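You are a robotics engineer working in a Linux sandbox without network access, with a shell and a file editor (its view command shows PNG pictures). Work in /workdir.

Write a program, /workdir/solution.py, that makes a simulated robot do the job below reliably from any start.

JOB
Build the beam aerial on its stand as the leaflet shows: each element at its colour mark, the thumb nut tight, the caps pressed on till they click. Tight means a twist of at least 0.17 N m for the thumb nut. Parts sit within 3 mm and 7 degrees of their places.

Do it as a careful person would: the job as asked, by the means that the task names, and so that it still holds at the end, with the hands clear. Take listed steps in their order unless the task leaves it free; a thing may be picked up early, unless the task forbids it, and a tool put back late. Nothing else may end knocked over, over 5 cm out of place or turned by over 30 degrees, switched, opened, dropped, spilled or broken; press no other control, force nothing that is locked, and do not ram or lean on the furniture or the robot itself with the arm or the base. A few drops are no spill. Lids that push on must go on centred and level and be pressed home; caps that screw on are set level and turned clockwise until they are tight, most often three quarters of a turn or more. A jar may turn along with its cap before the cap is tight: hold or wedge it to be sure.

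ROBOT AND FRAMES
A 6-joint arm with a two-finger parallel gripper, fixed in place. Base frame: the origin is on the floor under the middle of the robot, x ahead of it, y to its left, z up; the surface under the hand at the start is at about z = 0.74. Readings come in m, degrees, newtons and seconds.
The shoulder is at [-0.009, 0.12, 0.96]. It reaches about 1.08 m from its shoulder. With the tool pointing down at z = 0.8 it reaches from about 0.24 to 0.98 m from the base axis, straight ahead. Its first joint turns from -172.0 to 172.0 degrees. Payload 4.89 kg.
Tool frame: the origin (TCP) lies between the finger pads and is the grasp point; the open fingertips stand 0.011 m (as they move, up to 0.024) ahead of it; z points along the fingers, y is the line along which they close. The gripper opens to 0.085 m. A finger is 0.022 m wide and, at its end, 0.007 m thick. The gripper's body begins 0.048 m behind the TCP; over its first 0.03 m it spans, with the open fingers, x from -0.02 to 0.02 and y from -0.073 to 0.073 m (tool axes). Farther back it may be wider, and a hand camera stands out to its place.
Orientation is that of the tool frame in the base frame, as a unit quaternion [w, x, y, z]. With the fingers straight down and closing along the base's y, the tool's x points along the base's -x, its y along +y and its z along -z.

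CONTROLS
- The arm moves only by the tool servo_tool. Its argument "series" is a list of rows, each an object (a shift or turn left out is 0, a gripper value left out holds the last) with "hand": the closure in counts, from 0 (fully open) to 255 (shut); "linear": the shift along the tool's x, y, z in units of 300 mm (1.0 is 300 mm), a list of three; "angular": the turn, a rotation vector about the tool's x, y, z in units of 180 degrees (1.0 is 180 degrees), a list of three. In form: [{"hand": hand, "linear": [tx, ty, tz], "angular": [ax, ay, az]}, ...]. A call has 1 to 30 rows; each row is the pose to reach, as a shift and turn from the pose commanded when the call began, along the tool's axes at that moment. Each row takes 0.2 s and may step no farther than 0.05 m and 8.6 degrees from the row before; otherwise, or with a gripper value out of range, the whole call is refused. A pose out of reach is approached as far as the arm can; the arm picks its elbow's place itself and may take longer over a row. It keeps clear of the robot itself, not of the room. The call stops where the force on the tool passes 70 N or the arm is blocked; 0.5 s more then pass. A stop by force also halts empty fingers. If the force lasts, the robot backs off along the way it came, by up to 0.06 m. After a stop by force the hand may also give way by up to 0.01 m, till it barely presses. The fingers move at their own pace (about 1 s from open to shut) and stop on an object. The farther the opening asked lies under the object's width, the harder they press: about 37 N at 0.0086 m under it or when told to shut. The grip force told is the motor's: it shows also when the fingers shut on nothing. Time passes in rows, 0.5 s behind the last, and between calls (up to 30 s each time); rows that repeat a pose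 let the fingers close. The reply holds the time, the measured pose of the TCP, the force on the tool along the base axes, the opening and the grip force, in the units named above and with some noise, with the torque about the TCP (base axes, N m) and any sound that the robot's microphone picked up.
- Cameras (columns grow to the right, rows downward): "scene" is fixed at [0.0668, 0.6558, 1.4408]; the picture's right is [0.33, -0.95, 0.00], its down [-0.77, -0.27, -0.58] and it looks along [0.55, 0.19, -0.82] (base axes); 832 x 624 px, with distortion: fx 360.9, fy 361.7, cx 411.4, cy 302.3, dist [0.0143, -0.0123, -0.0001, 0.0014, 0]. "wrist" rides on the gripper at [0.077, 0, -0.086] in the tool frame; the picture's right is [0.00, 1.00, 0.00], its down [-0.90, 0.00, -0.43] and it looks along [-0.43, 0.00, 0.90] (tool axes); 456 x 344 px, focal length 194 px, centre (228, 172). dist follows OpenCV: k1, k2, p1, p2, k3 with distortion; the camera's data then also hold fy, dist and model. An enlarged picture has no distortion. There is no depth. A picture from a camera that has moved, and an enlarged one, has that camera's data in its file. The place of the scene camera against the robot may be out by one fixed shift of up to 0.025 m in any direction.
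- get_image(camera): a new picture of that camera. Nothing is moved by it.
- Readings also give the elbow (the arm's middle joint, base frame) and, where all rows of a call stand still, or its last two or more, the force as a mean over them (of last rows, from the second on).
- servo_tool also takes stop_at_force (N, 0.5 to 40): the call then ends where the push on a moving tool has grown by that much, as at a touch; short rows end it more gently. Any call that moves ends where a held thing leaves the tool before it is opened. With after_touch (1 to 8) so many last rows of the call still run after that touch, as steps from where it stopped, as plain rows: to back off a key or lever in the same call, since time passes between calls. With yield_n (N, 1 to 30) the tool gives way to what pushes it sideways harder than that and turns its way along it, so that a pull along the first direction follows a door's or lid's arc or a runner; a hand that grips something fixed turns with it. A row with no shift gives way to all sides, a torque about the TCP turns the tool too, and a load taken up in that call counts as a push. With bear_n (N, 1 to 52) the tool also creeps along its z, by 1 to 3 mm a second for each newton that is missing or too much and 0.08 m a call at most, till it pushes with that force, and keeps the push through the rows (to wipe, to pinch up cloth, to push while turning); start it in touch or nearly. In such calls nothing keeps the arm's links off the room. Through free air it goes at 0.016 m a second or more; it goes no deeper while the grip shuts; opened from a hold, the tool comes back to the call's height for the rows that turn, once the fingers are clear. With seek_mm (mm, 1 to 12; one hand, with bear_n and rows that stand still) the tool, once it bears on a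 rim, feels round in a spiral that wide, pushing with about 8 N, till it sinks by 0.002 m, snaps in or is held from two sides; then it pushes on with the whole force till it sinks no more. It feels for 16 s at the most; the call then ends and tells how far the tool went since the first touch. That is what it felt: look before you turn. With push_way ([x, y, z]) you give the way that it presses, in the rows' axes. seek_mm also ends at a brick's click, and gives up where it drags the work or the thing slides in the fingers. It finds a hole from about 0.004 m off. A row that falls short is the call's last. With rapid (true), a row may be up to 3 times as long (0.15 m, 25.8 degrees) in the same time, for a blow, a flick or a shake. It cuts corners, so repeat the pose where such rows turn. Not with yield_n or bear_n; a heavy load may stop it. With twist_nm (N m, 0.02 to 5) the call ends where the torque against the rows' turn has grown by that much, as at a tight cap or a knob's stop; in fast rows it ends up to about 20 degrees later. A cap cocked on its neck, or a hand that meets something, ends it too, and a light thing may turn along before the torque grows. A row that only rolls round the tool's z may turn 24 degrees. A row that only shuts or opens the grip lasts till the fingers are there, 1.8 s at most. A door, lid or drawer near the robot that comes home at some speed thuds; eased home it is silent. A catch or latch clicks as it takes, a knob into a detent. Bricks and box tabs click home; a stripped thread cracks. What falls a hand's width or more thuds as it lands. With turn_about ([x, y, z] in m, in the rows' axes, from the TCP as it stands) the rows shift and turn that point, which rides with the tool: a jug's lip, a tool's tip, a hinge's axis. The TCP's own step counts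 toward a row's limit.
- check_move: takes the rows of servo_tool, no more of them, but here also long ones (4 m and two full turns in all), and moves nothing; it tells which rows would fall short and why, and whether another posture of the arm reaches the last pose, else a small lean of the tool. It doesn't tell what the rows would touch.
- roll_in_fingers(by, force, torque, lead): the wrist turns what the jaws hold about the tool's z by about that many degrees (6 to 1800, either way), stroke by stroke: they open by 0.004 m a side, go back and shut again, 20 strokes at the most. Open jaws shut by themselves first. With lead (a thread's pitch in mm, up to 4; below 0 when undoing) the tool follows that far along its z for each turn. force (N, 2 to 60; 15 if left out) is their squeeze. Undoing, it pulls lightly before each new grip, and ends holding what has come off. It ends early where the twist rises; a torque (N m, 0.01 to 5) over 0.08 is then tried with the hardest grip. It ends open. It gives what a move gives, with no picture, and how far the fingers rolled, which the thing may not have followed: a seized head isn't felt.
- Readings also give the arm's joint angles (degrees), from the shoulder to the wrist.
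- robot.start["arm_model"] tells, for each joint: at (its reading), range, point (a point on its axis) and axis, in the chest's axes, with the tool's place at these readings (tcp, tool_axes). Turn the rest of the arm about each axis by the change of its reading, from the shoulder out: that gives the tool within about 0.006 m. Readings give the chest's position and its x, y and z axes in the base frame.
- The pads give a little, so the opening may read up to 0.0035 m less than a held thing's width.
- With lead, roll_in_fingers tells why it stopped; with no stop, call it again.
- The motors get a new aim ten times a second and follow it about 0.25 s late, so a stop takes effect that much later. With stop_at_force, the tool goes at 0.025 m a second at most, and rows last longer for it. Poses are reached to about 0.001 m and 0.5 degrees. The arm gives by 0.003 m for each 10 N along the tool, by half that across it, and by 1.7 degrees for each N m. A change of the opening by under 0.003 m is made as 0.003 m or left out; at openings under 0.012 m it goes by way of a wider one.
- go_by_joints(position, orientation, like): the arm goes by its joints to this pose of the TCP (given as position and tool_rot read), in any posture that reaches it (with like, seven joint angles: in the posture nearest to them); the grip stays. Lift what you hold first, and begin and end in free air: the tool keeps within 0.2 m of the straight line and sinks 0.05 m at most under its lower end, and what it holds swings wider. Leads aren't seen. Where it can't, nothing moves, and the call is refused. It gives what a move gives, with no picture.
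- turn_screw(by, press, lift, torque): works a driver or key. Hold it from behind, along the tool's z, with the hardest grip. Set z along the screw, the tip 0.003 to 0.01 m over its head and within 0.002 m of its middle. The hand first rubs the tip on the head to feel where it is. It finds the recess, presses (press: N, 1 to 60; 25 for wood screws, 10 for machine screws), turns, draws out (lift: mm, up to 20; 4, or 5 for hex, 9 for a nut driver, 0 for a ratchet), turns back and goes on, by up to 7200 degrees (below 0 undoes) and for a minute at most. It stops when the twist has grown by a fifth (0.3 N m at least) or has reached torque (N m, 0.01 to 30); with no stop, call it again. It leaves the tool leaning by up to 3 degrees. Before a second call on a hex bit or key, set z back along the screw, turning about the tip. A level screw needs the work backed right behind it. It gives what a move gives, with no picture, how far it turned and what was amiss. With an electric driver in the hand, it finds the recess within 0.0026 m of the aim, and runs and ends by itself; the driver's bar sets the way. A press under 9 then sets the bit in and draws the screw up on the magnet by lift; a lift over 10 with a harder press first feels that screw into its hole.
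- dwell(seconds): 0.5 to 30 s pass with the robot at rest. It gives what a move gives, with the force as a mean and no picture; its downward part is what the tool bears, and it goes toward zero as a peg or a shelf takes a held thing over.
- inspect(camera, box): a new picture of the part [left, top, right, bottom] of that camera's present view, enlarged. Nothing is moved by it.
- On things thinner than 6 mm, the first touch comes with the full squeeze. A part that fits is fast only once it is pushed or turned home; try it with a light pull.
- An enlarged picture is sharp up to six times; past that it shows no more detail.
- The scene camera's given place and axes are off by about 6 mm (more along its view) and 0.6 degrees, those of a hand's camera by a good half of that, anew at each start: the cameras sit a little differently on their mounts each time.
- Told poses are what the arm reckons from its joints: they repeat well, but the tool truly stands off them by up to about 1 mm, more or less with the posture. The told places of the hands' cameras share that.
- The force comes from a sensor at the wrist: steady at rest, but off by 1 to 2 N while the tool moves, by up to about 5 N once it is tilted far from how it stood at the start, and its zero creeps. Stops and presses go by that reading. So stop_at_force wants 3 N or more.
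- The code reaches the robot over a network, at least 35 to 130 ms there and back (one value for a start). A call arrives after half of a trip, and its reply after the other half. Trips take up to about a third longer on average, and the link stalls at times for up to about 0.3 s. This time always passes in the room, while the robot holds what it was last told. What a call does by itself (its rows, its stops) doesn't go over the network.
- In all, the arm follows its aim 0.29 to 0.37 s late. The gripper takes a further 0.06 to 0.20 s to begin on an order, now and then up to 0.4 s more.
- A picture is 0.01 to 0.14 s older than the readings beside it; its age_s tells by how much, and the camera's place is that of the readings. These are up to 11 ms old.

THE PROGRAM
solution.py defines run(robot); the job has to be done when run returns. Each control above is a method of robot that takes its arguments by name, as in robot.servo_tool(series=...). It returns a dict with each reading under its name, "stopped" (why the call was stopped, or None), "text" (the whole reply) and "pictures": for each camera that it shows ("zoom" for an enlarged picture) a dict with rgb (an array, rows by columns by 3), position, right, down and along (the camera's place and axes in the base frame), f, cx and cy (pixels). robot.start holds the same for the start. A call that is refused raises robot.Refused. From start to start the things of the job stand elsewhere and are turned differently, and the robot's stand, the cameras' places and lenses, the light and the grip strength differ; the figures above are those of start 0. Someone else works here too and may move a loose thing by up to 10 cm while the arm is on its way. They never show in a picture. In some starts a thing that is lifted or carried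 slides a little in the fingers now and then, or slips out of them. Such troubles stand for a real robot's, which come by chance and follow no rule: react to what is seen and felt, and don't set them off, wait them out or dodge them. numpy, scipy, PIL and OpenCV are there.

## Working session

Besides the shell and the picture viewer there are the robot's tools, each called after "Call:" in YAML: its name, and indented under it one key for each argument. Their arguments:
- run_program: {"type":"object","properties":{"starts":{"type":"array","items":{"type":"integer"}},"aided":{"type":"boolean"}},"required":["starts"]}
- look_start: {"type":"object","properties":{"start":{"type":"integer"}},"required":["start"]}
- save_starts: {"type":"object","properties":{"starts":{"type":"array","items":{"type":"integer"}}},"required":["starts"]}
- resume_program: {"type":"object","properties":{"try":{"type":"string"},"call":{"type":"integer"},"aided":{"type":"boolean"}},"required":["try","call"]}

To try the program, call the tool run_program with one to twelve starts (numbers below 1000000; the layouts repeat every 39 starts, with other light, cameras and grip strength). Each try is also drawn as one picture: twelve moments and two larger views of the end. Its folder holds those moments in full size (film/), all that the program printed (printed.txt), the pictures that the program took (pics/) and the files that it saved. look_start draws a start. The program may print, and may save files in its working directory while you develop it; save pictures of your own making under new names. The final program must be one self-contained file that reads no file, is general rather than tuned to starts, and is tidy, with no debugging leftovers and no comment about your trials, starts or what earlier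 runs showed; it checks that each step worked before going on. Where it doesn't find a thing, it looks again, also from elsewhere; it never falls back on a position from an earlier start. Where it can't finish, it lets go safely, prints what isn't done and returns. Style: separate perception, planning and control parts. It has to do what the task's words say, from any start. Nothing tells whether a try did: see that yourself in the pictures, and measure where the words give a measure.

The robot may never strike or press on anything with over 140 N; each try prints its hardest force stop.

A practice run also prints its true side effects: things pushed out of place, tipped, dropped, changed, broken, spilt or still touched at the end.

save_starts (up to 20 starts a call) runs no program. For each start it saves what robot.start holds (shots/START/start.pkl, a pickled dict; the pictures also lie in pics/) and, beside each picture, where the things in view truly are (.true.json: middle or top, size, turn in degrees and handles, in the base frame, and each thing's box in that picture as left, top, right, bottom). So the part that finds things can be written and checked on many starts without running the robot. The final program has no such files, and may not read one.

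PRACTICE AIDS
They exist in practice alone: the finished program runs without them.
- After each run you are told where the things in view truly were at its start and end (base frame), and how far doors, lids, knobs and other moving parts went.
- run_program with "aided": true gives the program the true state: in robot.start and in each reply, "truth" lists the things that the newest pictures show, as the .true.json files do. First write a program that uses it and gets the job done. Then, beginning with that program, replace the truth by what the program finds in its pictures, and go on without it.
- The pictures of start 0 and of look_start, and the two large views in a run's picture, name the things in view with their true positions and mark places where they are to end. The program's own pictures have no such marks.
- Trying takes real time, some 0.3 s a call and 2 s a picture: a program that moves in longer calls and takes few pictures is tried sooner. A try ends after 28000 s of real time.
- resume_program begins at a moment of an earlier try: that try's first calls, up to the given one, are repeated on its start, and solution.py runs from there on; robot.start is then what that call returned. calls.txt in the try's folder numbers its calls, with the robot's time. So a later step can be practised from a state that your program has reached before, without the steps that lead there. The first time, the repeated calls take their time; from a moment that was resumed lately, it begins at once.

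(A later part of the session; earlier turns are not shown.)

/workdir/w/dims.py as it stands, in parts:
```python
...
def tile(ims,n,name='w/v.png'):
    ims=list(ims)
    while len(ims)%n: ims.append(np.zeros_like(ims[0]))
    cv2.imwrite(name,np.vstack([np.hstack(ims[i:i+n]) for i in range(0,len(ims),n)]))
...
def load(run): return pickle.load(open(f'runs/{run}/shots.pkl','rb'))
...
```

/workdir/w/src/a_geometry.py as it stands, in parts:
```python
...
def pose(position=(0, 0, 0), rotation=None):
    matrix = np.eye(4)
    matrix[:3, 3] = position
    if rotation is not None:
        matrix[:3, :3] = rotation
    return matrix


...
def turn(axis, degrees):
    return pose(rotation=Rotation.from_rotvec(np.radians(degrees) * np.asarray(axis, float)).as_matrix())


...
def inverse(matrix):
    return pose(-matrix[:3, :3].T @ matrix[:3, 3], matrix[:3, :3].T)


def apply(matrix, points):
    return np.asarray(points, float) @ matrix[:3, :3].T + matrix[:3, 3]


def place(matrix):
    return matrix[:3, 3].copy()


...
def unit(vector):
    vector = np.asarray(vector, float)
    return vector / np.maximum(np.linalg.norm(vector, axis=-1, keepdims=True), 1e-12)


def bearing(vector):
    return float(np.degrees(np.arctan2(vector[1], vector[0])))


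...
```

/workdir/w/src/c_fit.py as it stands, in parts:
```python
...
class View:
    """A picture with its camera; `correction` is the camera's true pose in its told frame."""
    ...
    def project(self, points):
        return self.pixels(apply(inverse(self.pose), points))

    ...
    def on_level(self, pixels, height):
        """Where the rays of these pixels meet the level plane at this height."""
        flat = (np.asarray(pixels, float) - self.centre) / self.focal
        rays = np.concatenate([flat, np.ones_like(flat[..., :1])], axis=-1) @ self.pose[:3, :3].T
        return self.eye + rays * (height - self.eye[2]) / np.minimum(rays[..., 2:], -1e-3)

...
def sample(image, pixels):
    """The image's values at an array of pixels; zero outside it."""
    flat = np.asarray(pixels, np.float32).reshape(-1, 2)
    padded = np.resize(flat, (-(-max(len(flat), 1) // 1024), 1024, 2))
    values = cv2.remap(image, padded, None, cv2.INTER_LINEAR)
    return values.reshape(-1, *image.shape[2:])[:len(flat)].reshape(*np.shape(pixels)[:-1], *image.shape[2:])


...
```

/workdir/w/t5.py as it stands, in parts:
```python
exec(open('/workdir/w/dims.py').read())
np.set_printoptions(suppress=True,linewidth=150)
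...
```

Call:
run_program:
  starts: [3,1,15,22]
  aided: true

```text
start 3: the program ran to its end; ended at 28 s after 20 calls; force stops 0; side effects: none; picture: runs/008_start3/film.png
truly, at the start (base frame, m): aerial boom middle [0.575, 0.509, 0.764], turned 16.0 degrees; element saddle middle [0.587, 0.34, 0.75], turned 89.0 degrees; red element middle [0.38, 0.86, 0.747], turned -51.0 degrees; element saddle middle [0.721, 0.4, 0.75], turned 54.0 degrees; gold element middle [0.186, 0.834, 0.747], turned 127.0 degrees; element saddle middle [0.732, 0.297, 0.75], turned -140.0 degrees; green element middle [0.448, 0.706, 0.747], turned 148.0 degrees; element saddle middle [0.875, 0.316, 0.75], turned 151.0 degrees; blue element middle [0.269, 0.841, 0.747], turned -45.0 degrees; element saddle middle [0.784, 0.495, 0.75], turned -164.0 degrees; purple element middle [0.396, 0.77, 0.747], turned -56.0 degrees; thumb nut middle [0.677, 0.374, 0.747], turned 140.0 degrees; keeper cap middle [0.871, 0.493, 0.748], turned -90.0 degrees; keeper cap middle [0.657, 0.421, 0.748], turned 108.0 degrees; keeper cap middle [0.858, 0.443, 0.748], turned 149.0 degrees; keeper cap middle [0.897, 0.211, 0.748], turned 11.0 degrees
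truly, at the end (base frame, m): aerial boom middle [0.575, 0.509, 0.764], turned 16.0 degrees; element saddle middle [0.587, 0.34, 0.75], turned 89.0 degrees; red element middle [0.38, 0.86, 0.747], turned -51.0 degrees; element saddle middle [0.721, 0.4, 0.75], turned 54.0 degrees; gold element middle [0.186, 0.834, 0.747], turned 127.0 degrees; element saddle middle [0.732, 0.297, 0.75], turned -140.0 degrees; green element middle [0.448, 0.706, 0.747], turned 148.0 degrees; element saddle middle [0.875, 0.316, 0.75], turned 151.0 degrees; blue element middle [0.269, 0.841, 0.747], turned -45.0 degrees; element saddle middle [0.784, 0.495, 0.75], turned -164.0 degrees; purple element middle [0.396, 0.77, 0.747], turned -56.0 degrees; thumb nut middle [0.677, 0.374, 0.747], turned 140.0 degrees; keeper cap middle [0.871, 0.493, 0.748], turned -90.0 degrees; keeper cap middle [0.657, 0.421, 0.748], turned 108.0 degrees; keeper cap middle [0.858, 0.443, 0.748], turned 149.0 degrees; keeper cap middle [0.897, 0.211, 0.748], turned 11.0 degrees

start 1: the program ran to its end; ended at 13 s after 10 calls; force stops 0; side effects: none; picture: runs/008_start1/film.png
truly, at the start (base frame, m): aerial boom middle [0.702, -0.142, 0.764], turned -132.0 degrees; element saddle middle [0.859, -0.243, 0.75], turned -146.0 degrees; red element middle [0.964, 0.006, 0.747], turned -139.0 degrees; element saddle middle [0.543, -0.703, 0.75], turned -3.0 degrees; gold element middle [1.029, 0.105, 0.747], turned -138.0 degrees; element saddle middle [0.316, -0.437, 0.75], turned 100.0 degrees; green element middle [0.919, -0.085, 0.747], turned -130.0 degrees; element saddle middle [0.547, -0.21, 0.75], turned -38.0 degrees; blue element middle [1.027, 0.009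, 0.747], turned -126.0 degrees; element saddle middle [0.492, -0.323, 0.75], turned 172.0 degrees; purple element middle [0.914, -0.008, 0.747], turned -134.0 degrees; thumb nut middle [0.527, -0.166, 0.747], turned -70.0 degrees; keeper cap middle [0.704, -0.37, 0.748], turned 21.0 degrees; keeper cap middle [0.638, -0.398, 0.748], turned -51.0 degrees; keeper cap middle [0.561, -0.388, 0.748], turned -168.0 degrees; keeper cap middle [0.554, -0.524, 0.748], turned -96.0 degrees
truly, at the end (base frame, m): aerial boom middle [0.702, -0.142, 0.764], turned -132.0 degrees; element saddle middle [0.859, -0.243, 0.75], turned -146.0 degrees; red element middle [0.964, 0.006, 0.747], turned -139.0 degrees; element saddle middle [0.543, -0.703, 0.75], turned -3.0 degrees; gold element middle [1.029, 0.105, 0.747], turned -138.0 degrees; element saddle middle [0.316, -0.437, 0.75], turned 100.0 degrees; green element middle [0.919, -0.085, 0.747], turned -130.0 degrees; element saddle middle [0.547, -0.21, 0.75], turned -38.0 degrees; blue element middle [1.027, 0.009, 0.747], turned -126.0 degrees; element saddle middle [0.492, -0.323, 0.75], turned 172.0 degrees; purple element middle [0.914, -0.008, 0.747], turned -134.0 degrees; thumb nut middle [0.527, -0.166, 0.747], turned -70.0 degrees; keeper cap middle [0.704, -0.37, 0.748], turned 21.0 degrees; keeper cap middle [0.638, -0.398, 0.748], turned -51.0 degrees; keeper cap middle [0.561, -0.388, 0.748], turned -168.0 degrees; keeper cap middle [0.554, -0.524, 0.748], turned -96.0 degrees

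start 15: the program ran to its end; ended at 11 s after 10 calls; force stops 0; side effects: none; picture: runs/008_start15/film.png
truly, at the start (base frame, m): aerial boom middle [0.476, 0.624, 0.764], turned 136.0 degrees; element saddle middle [0.842, 0.489, 0.75], turned -19.0 degrees; red element middle [0.27, 0.797, 0.747], turned -44.0 degrees; element saddle middle [0.361, 0.452, 0.75], turned -179.0 degrees; gold element middle [0.076, 0.789, 0.747], turned -46.0 degrees; element saddle middle [0.445, 0.381, 0.75], turned -137.0 degrees; green element middle [0.316, 0.619, 0.747], turned -4.0 degrees; element saddle middle [0.798, 0.425, 0.75], turned 134.0 degrees; blue element middle [0.208, 0.825, 0.747], turned -39.0 degrees; element saddle middle [0.815, 0.241, 0.75], turned 128.0 degrees; purple element middle [0.273, 0.714, 0.747], turned -37.0 degrees; thumb nut middle [0.647, 0.241, 0.747], turned 85.0 degrees; keeper cap middle [0.54, 0.447, 0.748], turned 32.0 degrees; keeper cap middle [0.734, 0.447, 0.748], turned -73.0 degrees; keeper cap middle [0.621, 0.29, 0.748], turned -117.0 degrees; keeper cap middle [0.786, 0.287, 0.748], turned 172.0 degrees
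truly, at the end (base frame, m): aerial boom middle [0.476, 0.624, 0.764], turned 136.0 degrees; element saddle middle [0.842, 0.489, 0.75], turned -19.0 degrees; red element middle [0.27, 0.797, 0.747], turned -44.0 degrees; element saddle middle [0.361, 0.452, 0.75], turned -179.0 degrees; gold element middle [0.076, 0.789, 0.747], turned -46.0 degrees; element saddle middle [0.445, 0.381, 0.75], turned -137.0 degrees; green element middle [0.316, 0.619, 0.747], turned -4.0 degrees; element saddle middle [0.798, 0.425, 0.75], turned 134.0 degrees; blue element middle [0.208, 0.825, 0.747], turned -39.0 degrees; element saddle middle [0.815, 0.241, 0.75], turned 128.0 degrees; purple element middle [0.273, 0.714, 0.747], turned -37.0 degrees; thumb nut middle [0.647, 0.241, 0.747], turned 85.0 degrees; keeper cap middle [0.54, 0.447, 0.748], turned 32.0 degrees; keeper cap middle [0.734, 0.447, 0.748], turned -73.0 degrees; keeper cap middle [0.621, 0.29, 0.748], turned -117.0 degrees; keeper cap middle [0.786, 0.287, 0.748], turned 172.0 degrees

start 22: the program ran to its end; ended at 12 s after 10 calls; force stops 0; side effects: none; picture: runs/008_start22/film.png
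truly, at the start (base frame, m): aerial boom middle [0.441, 0.652, 0.764], turned 37.0 degrees; element saddle middle [0.781, 0.307, 0.75], turned -119.0 degrees; red element middle [0.322, 0.817, 0.747], turned -54.0 degrees; element saddle middle [0.666, 0.511, 0.75], turned 83.0 degrees; gold element middle [0.173, 0.86, 0.747], turned -53.0 degrees; element saddle middle [0.607, 0.695, 0.75], turned -92.0 degrees; green element middle [0.398, 0.7, 0.747], turned -50.0 degrees; element saddle middle [0.467, 0.461, 0.75], turned -167.0 degrees; blue element middle [0.333, 0.905, 0.747], turned -53.0 degrees; element saddle middle [0.68, 0.406, 0.75], turned 101.0 degrees; purple element middle [0.424, 0.793, 0.747], turned -43.0 degrees; thumb nut middle [0.584, 0.441, 0.747], turned -142.0 degrees; keeper cap middle [0.771, 0.563, 0.748], turned 93.0 degrees; keeper cap middle [0.856, 0.514, 0.748], turned -67.0 degrees; keeper cap middle [0.749, 0.461, 0.748], turned 59.0 degrees; keeper cap middle [0.792, 0.38, 0.748], turned 90.0 degrees
truly, at the end (base frame, m): aerial boom middle [0.441, 0.652, 0.764], turned 37.0 degrees; red element middle [0.322, 0.817, 0.747], turned -54.0 degrees; element saddle middle [0.666, 0.511, 0.75], turned 83.0 degrees; gold element middle [0.173, 0.86, 0.747], turned -53.0 degrees; element saddle middle [0.607, 0.695, 0.75], turned -92.0 degrees; green element middle [0.398, 0.7, 0.747], turned -50.0 degrees; element saddle middle [0.467, 0.461, 0.75], turned -167.0 degrees; blue element middle [0.333, 0.905, 0.747], turned -53.0 degrees; purple element middle [0.424, 0.793, 0.747], turned -43.0 degrees; thumb nut middle [0.584, 0.441, 0.747], turned -142.0 degrees; keeper cap middle [0.771, 0.563, 0.748], turned 93.0 degrees
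```

```bash
cd /workdir; cat > w/t7.py <<'EOF'
exec(open('/workdir/w/dims.py').read())
ims=[]
for r in (3,1,15,22):
    sh=load(f'008_start{r}')
    ims+=[s['pic']['rgb'][:,:,::-1] for s in sh if s['tag']!='grip'][:4]
tile(ims,4)
ims=[]
for s,ax in zip([s for s in load('008_start3') if s['tag']=='grip'],(1,1,0)):
    v=View(s['pic']); T=pose(s['p'],s['R'])
    a,b=np.meshgrid(np.arange(-130,130,0.5),np.arange(-260,50,0.5)); P=np.zeros(a.shape+(3,)); P[...,ax]=a*MM; P[...,2]=b*MM
    im=sample((255*(v.rgb[:,:,::-1]/255.)**0.6).astype('u1'),v.project(apply(T,P))).copy()
    for g in range(-120,130,20): cv2.line(im,((g+130)*2,0),((g+130)*2,619),(0,255,255) if g else (0,0,255),1); cv2.putText(im,str(g),((g+130)*2,12),0,.35,(0,0,255))
    for g in range(-260,50,20): cv2.line(im,(0,(g+260)*2),(519,(g+260)*2),(0,255,255) if g else (0,0,255),1); cv2.putText(im,str(g),(0,(g+260)*2),0,.35,(0,0,255))
    ims.append(im)
tile(ims,3,'w/v2.png')
EOF
python3 w/t7.py
```

```text
(no output)
```

View /workdir/w/v.png

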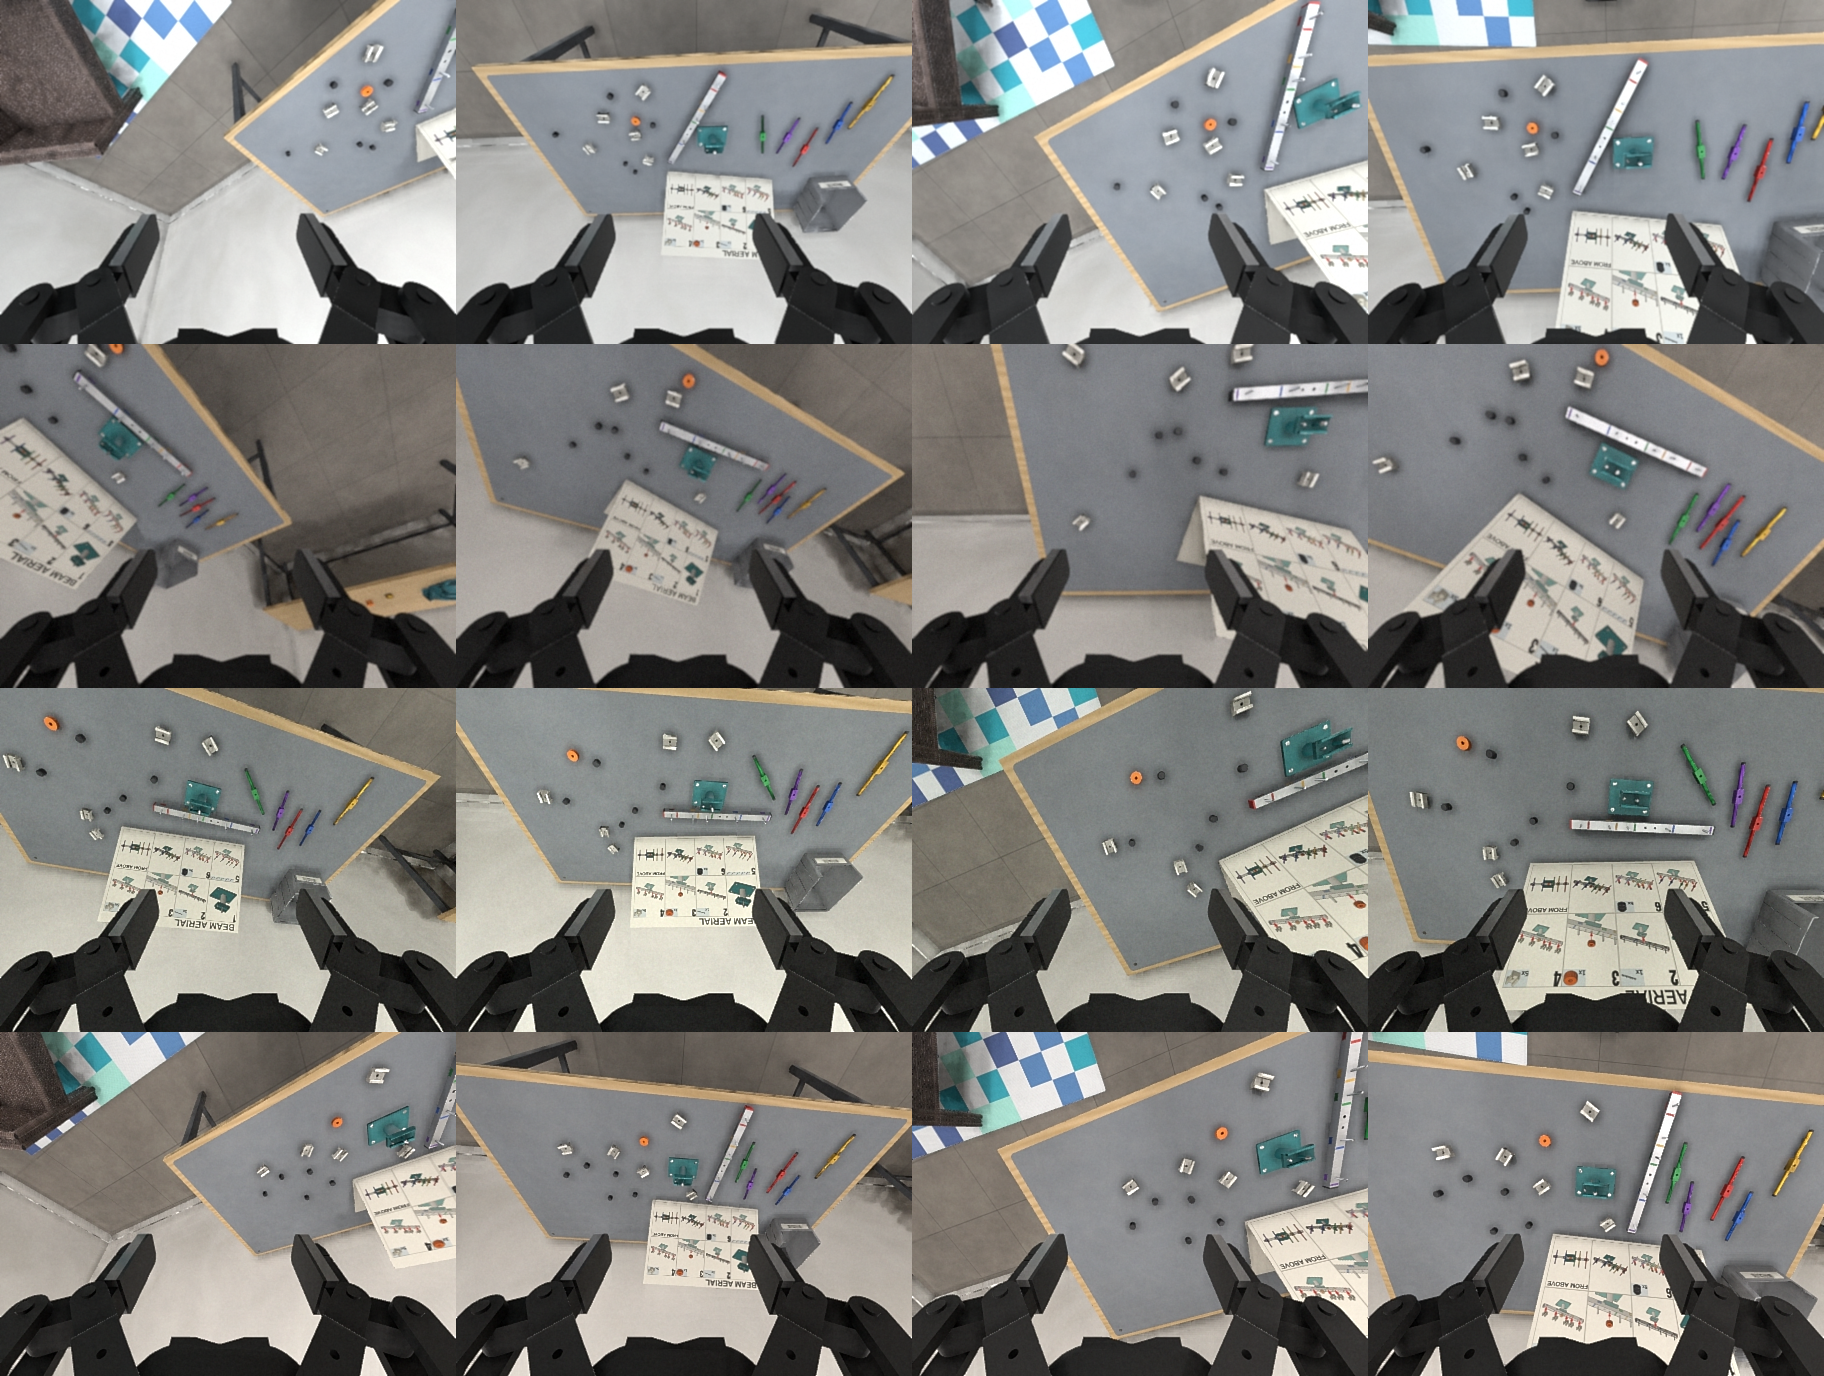

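View /workdir/w/v2.png

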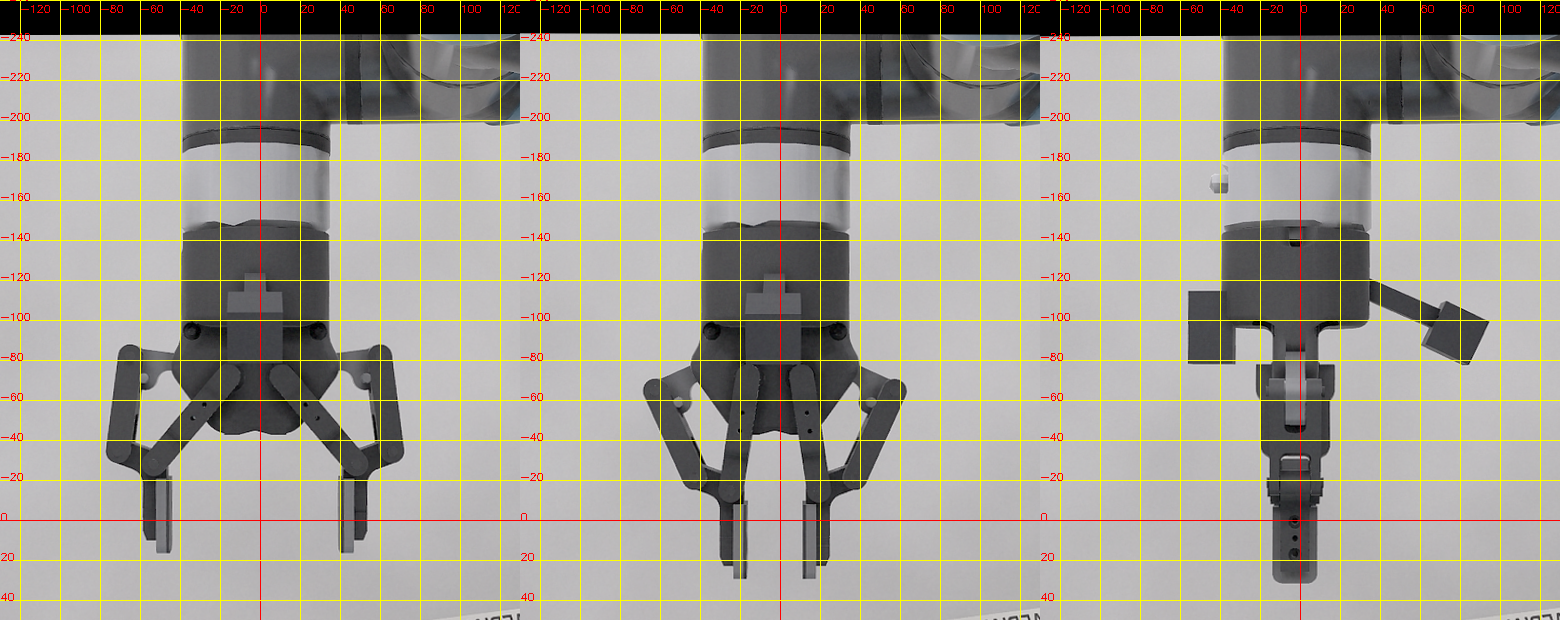

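```bash
cd /workdir; cat > w/t8.py <<'EOF'
exec(open('/workdir/w/dims.py').read())
np.set_printoptions(suppress=True,linewidth=150,precision=3)
sh=load('008_start15'); V=[View(s['pic']) for s in sh]
def tri(obs):
    A=np.zeros((3,3));b=np.zeros(3)
    for v,uv in obs:
        d=unit(v.on_level(np.array(uv,float),0.7)-v.eye);M=np.eye(3)-np.outer(d,d);A+=M;b+=M@v.eye
    return np.linalg.solve(A,b)
v=V[1]
bl=v.on_level([634-456,837-688],.74); br=v.on_level([754-456,836-688],.74); print(bl,br,np.linalg.norm(bl-br))
F=pose((bl+br)/2)@turn(Z,bearing(bl-br))
print('top',apply(inverse(F),tri([(V[0],(96,920-688)),(V[1],(630-456,928-688)),(V[3],(1499-1368,1011-688))])))
print('table',apply(inverse(F),V[2].on_level(np.array([[1000-912,762-688],[1130-912,976-688]]),.74)),apply(inverse(F),V[0].on_level(np.array([[440,777-688]]),.74)))
import json
def J(f):
    d=json.load(open(f+'.json')); d['rgb']=cv2.imread(f+'.png')[:,:,::-1]; return View(d)
z=J('runs/003_start0/pics/001_zoom')
bl=z.on_level([306,609],.74); br=z.on_level([683,351],.74); F=pose((bl+br)/2)@turn(Z,bearing(br-bl)); print(np.linalg.norm(bl-br),apply(inverse(F),z.on_level([179,442],.74)))
G=inverse(F)@z.pose; w=np.linalg.norm(bl-br)/2
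for uv,x in (((141,255),-w),((625,19),w)):
    d=G[:3,:3]@np.r_[(np.array(uv)-z.centre)/z.focal,1]; print(place(G)+d*(x-G[0,3])/d[0])
tile([cv2.resize(V[i].rgb[130:280,250:456,::-1],None,fx=4,fy=4,interpolation=cv2.INTER_CUBIC) for i in (0,1)]+[cv2.resize(V[4].rgb[130:280,150:356,::-1],None,fx=4,fy=4,interpolation=cv2.INTER_CUBIC)],3)
EOF
python3 w/t8.py
```

```text
[0.747 0.507 0.74 ] [0.429 0.785 0.74 ] 0.4226687699745516
top [0.214 0.176 0.251]
table [[ 0.559 -0.43   0.   ]
 [ 0.599  0.266  0.   ]] [[-0.671 -0.349  0.   ]]
0.422709087284441 [-0.212  0.193  0.   ]
[-0.211  0.153  0.262]
[0.211 0.15  0.262]
```

View /workdir/w/v.png

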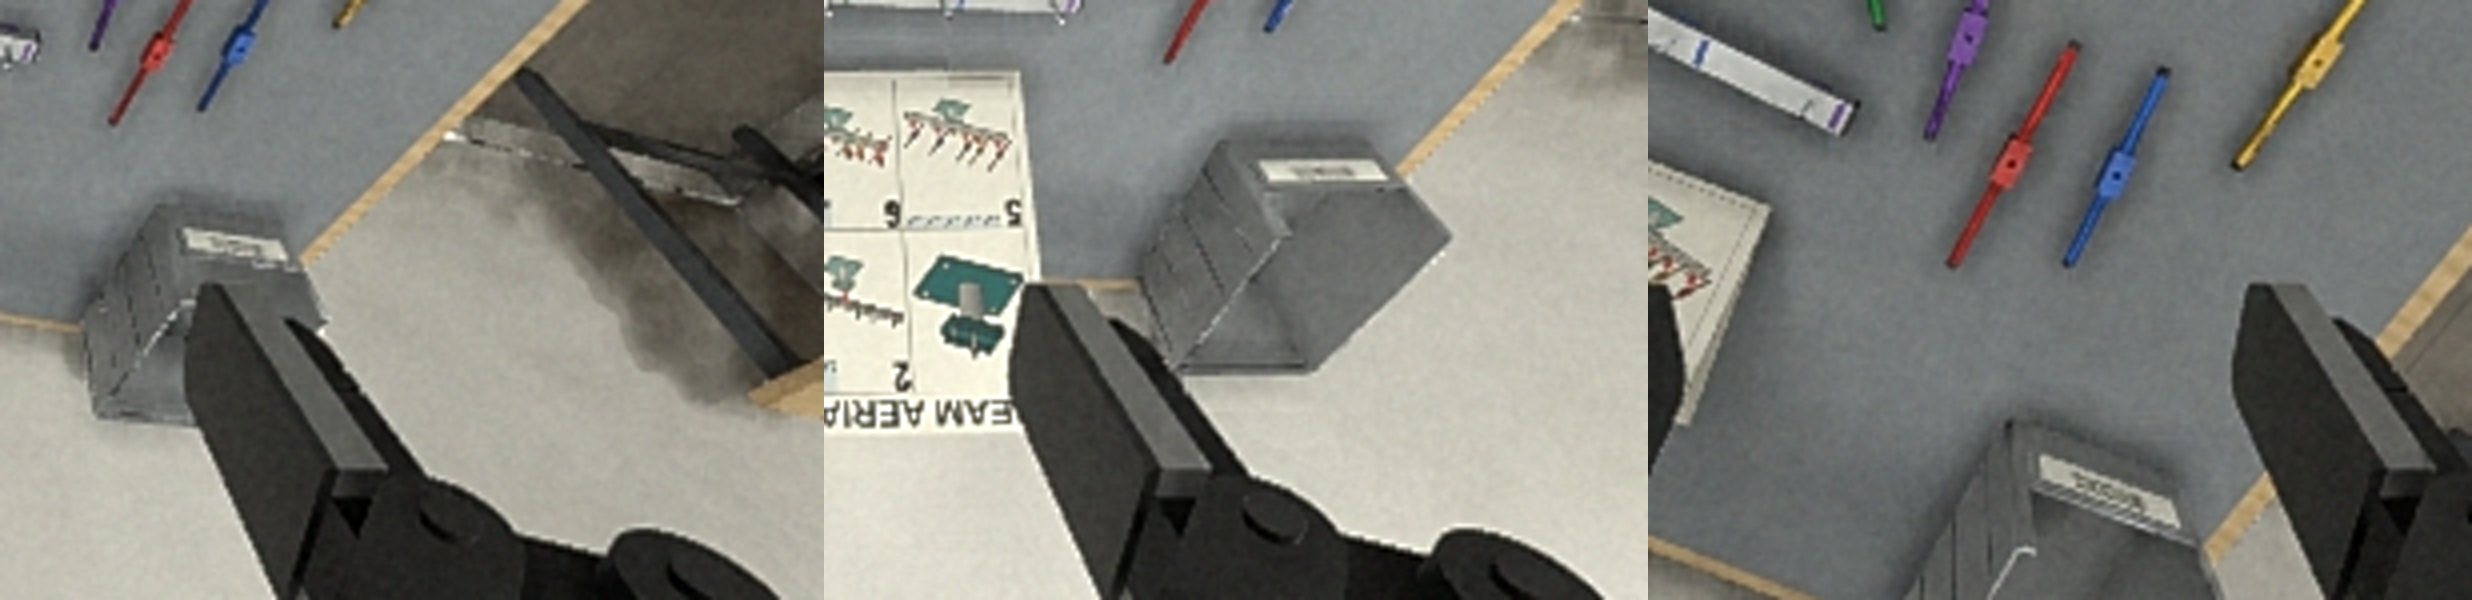

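```bash
cd /workdir; ls; ls w w/src runs; cat w/src/a_geometry.py
```

```text
pics
runs
shots
solution.py
start0
w
runs:
003_start0
004_start0
005_start5
006_start5
007_start0
007_start39
007_start78
008_start1
008_start15
008_start22
008_start3

w:
allth.pkl
base.py
corr.pkl
dims.py
fit0.py
lay.png
lay.py
m0.png
m16.png
m24.png
m32.png
m8.png
mont.py
o1.png
o2.png
ortho.py
showshots.py
src
stand.pkl
t1.py
t2.py
t3.py
t4.py
t5.py
t6.py
t7.py
t8.py
v.png
v2.png

w/src:
a_geometry.py
c_fit.py
import itertools
from dataclasses import dataclass, field

import cv2
import numpy as np
from scipy import ndimage
from scipy.spatial import ConvexHull
from scipy.spatial.transform import Rotation

MM = 1e-3
X, Y, Z = np.eye(3)


# =============================================================================
# Geometry: poses are 4 x 4 matrices, lengths metres, angles degrees
# =============================================================================

def pose(position=(0, 0, 0), rotation=None):
    matrix = np.eye(4)
    matrix[:3, 3] = position
    if rotation is not None:
        matrix[:3, :3] = rotation
    return matrix


def shift(x=0.0, y=0.0, z=0.0):
    return pose((x, y, z))


def turn(axis, degrees):
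    return pose(rotation=Rotation.from_rotvec(np.radians(degrees) * np.asarray(axis, float)).as_matrix())


def screw(six):
    """The pose of a shift (three values) and a rotation vector (three, in radians)."""
    return pose(six[:3], cv2.Rodrigues(np.asarray(six[3:6], float))[0])


def inverse(matrix):
    return pose(-matrix[:3, :3].T @ matrix[:3, 3], matrix[:3, :3].T)


def apply(matrix, points):
    return np.asarray(points, float) @ matrix[:3, :3].T + matrix[:3, 3]


def place(matrix):
    return matrix[:3, 3].copy()


def rotation_vector(matrix):
    return Rotation.from_matrix(matrix[:3, :3]).as_rotvec()


def angle_of(matrix):
    return float(np.degrees(np.linalg.norm(rotation_vector(matrix))))


def unit(vector):
    vector = np.asarray(vector, float)
    return vector / np.maximum(np.linalg.norm(vector, axis=-1, keepdims=True), 1e-12)


def bearing(vector):
    return float(np.degrees(np.arctan2(vector[1], vector[0])))


def heading(degrees):
    return np.array([np.cos(np.radians(degrees)), np.sin(np.radians(degrees)), 0.0])


def wrap(degrees, period=360.0):
    return (degrees + period / 2) % period - period / 2


def flat_distance(a, b):
    return float(np.hypot(a[0] - b[0], a[1] - b[1]))


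def blend(start, end, fraction):
    """The pose that lies this far along the straight way between two poses."""
    step = inverse(start) @ end
    return start @ screw(fraction * np.r_[place(step), rotation_vector(step)])


class Solid:
    """A convex body, given by its corners in millimetres."""

    def __init__(self, corners):
        self.corners = np.asarray(corners, float) * MM
        hull = ConvexHull(self.corners)
        self.planes = np.unique(np.round(hull.equations, 7), axis=0)
        self.ridges = []
        for i, triangle in enumerate(hull.simplices):
            for k, j in enumerate(hull.neighbors[i]):
                first, second = hull.equations[i, :3], hull.equations[j, :3]
                if j > i and first @ second < 0.99999:
                    self.ridges.append((*self.corners[np.delete(triangle, k)], first, second))

    def distance(self, points):
        """How far points lie outside (never overrated); below zero inside."""
        return (points @ self.planes[:, :3].T + self.planes[:, 3]).max(axis=-1)

    def hides(self, points, eye):
        """Which points are out of sight from the eye because of this body."""
        height = points @ self.planes[:, :3].T + self.planes[:, 3] + 0.03 * MM
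        rate = (eye - points) @ self.planes[:, :3].T
        rate[np.abs(rate) < 1e-12] = 1e-12
        crossing = -height / rate
        enter = np.where(rate < 0, crossing, 0.0).max(axis=1)
        leave = np.where(rate > 0, crossing, 1.0).min(axis=1)
        return np.maximum(enter, 0.0) < np.minimum(leave, 1.0)


def block(xs, ys, zs):
    return Solid(list(itertools.product(xs, ys, zs)))


def prism(axis, span, outline):
    """An outline in the two other axes, drawn out along this axis (0, 1 or 2)."""
    return Solid([np.insert(np.array(corner, float), axis, end) for corner in outline for end in span])


def circle(radius, centre, axis=2, sides=32):
    angles = np.arange(sides) * 2 * np.pi / sides
    return np.insert(radius * np.c_[np.cos(angles), np.sin(angles)], axis, 0.0, axis=1) + centre


def lathe(profile, centre=(0, 0, 0), axis=2, sides=32):
    """A round body from pairs of radius and place along its axis."""
    return Solid(np.vstack([circle(radius, centre + along * np.eye(3)[axis], axis, sides)
                            for radius, along in profile]))


class Shape:
    """Convex bodies and outlines drawn on them (holes, marks), with points along all their edges."""

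    def __init__(self, solids, outlines=(), spacing=0.8):
        self.solids = list(solids)
        corners = np.vstack([solid.corners for solid in self.solids])
        self.low, self.high = corners.min(axis=0), corners.max(axis=0)
        ridges = [ridge + (False,) for solid in self.solids for ridge in solid.ridges]
        for outline, normal in outlines:
            outline = np.asarray(outline, float) * MM
            ridges += [(a, b, normal, normal, True) for a, b in zip(outline, np.roll(outline, -1, axis=0))]
        rows = []
        for a, b, first, second, drawn in ridges:
            count = max(1, round(np.linalg.norm(b - a) / (spacing * MM)))
            along = (np.arange(count)[:, None] + 0.5) / count
            rows.append(np.c_[a + along * (b - a), np.tile(np.r_[unit(b - a), first, second, drawn], (count, 1))])
        rows = np.vstack(rows)
        points, tangents, first, second, drawn = np.split(rows, [3, 6, 9, 12], axis=1)
        drawn = drawn[:, 0] > 0
        sharp = drawn | ((first * second).sum(axis=1) < np.cos(np.radians(25)))
        filled = self._filled_share(points, tangents, first)
        keep = (filled < 0.95) & (drawn | ~sharp | (np.abs(filled - 0.5) > 0.045))
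        self.points, self.tangents, self.sharp = points[keep], tangents[keep], sharp[keep]
        self.first, self.second = first[keep], second[keep]

    def _filled_share(self, points, tangents, normals):
        """How much of a small ring round each edge point is material: a half on a mere seam."""
        angles = (np.arange(36) + 0.37)[:, None, None] * np.pi / 18
        ring = points + 0.05 * MM * (np.cos(angles) * normals + np.sin(angles) * np.cross(tangents, normals))
        inside = np.zeros(ring.shape[:2], bool)
        for solid in self.solids:
            near = solid.distance(points) < 0.1 * MM
            inside[:, near] |= solid.distance(ring[:, near]) < 0
        return inside.mean(axis=0)

    def distance(self, points):
        return np.min([solid.distance(points) for solid in self.solids], axis=0)

    def hides(self, points, eye):
        return np.any([solid.hides(points, eye) for solid in self.solids], axis=0)

    def seen_from(self, eye):
        """Indices of the edge points that show from the eye: creases that face it, and outlines."""
        sight = unit(eye - self.points)
        first, second = (sight * self.first).sum(axis=1), (sight * self.second).sum(axis=1)
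        index = np.flatnonzero(np.where(self.sharp, np.maximum(first, second) > 0.03, first * second < 0))
        return index[~self.hides(self.points[index], eye)]

    def box_corners(self):
        return np.array(list(itertools.product(*zip(self.low, self.high))))
```

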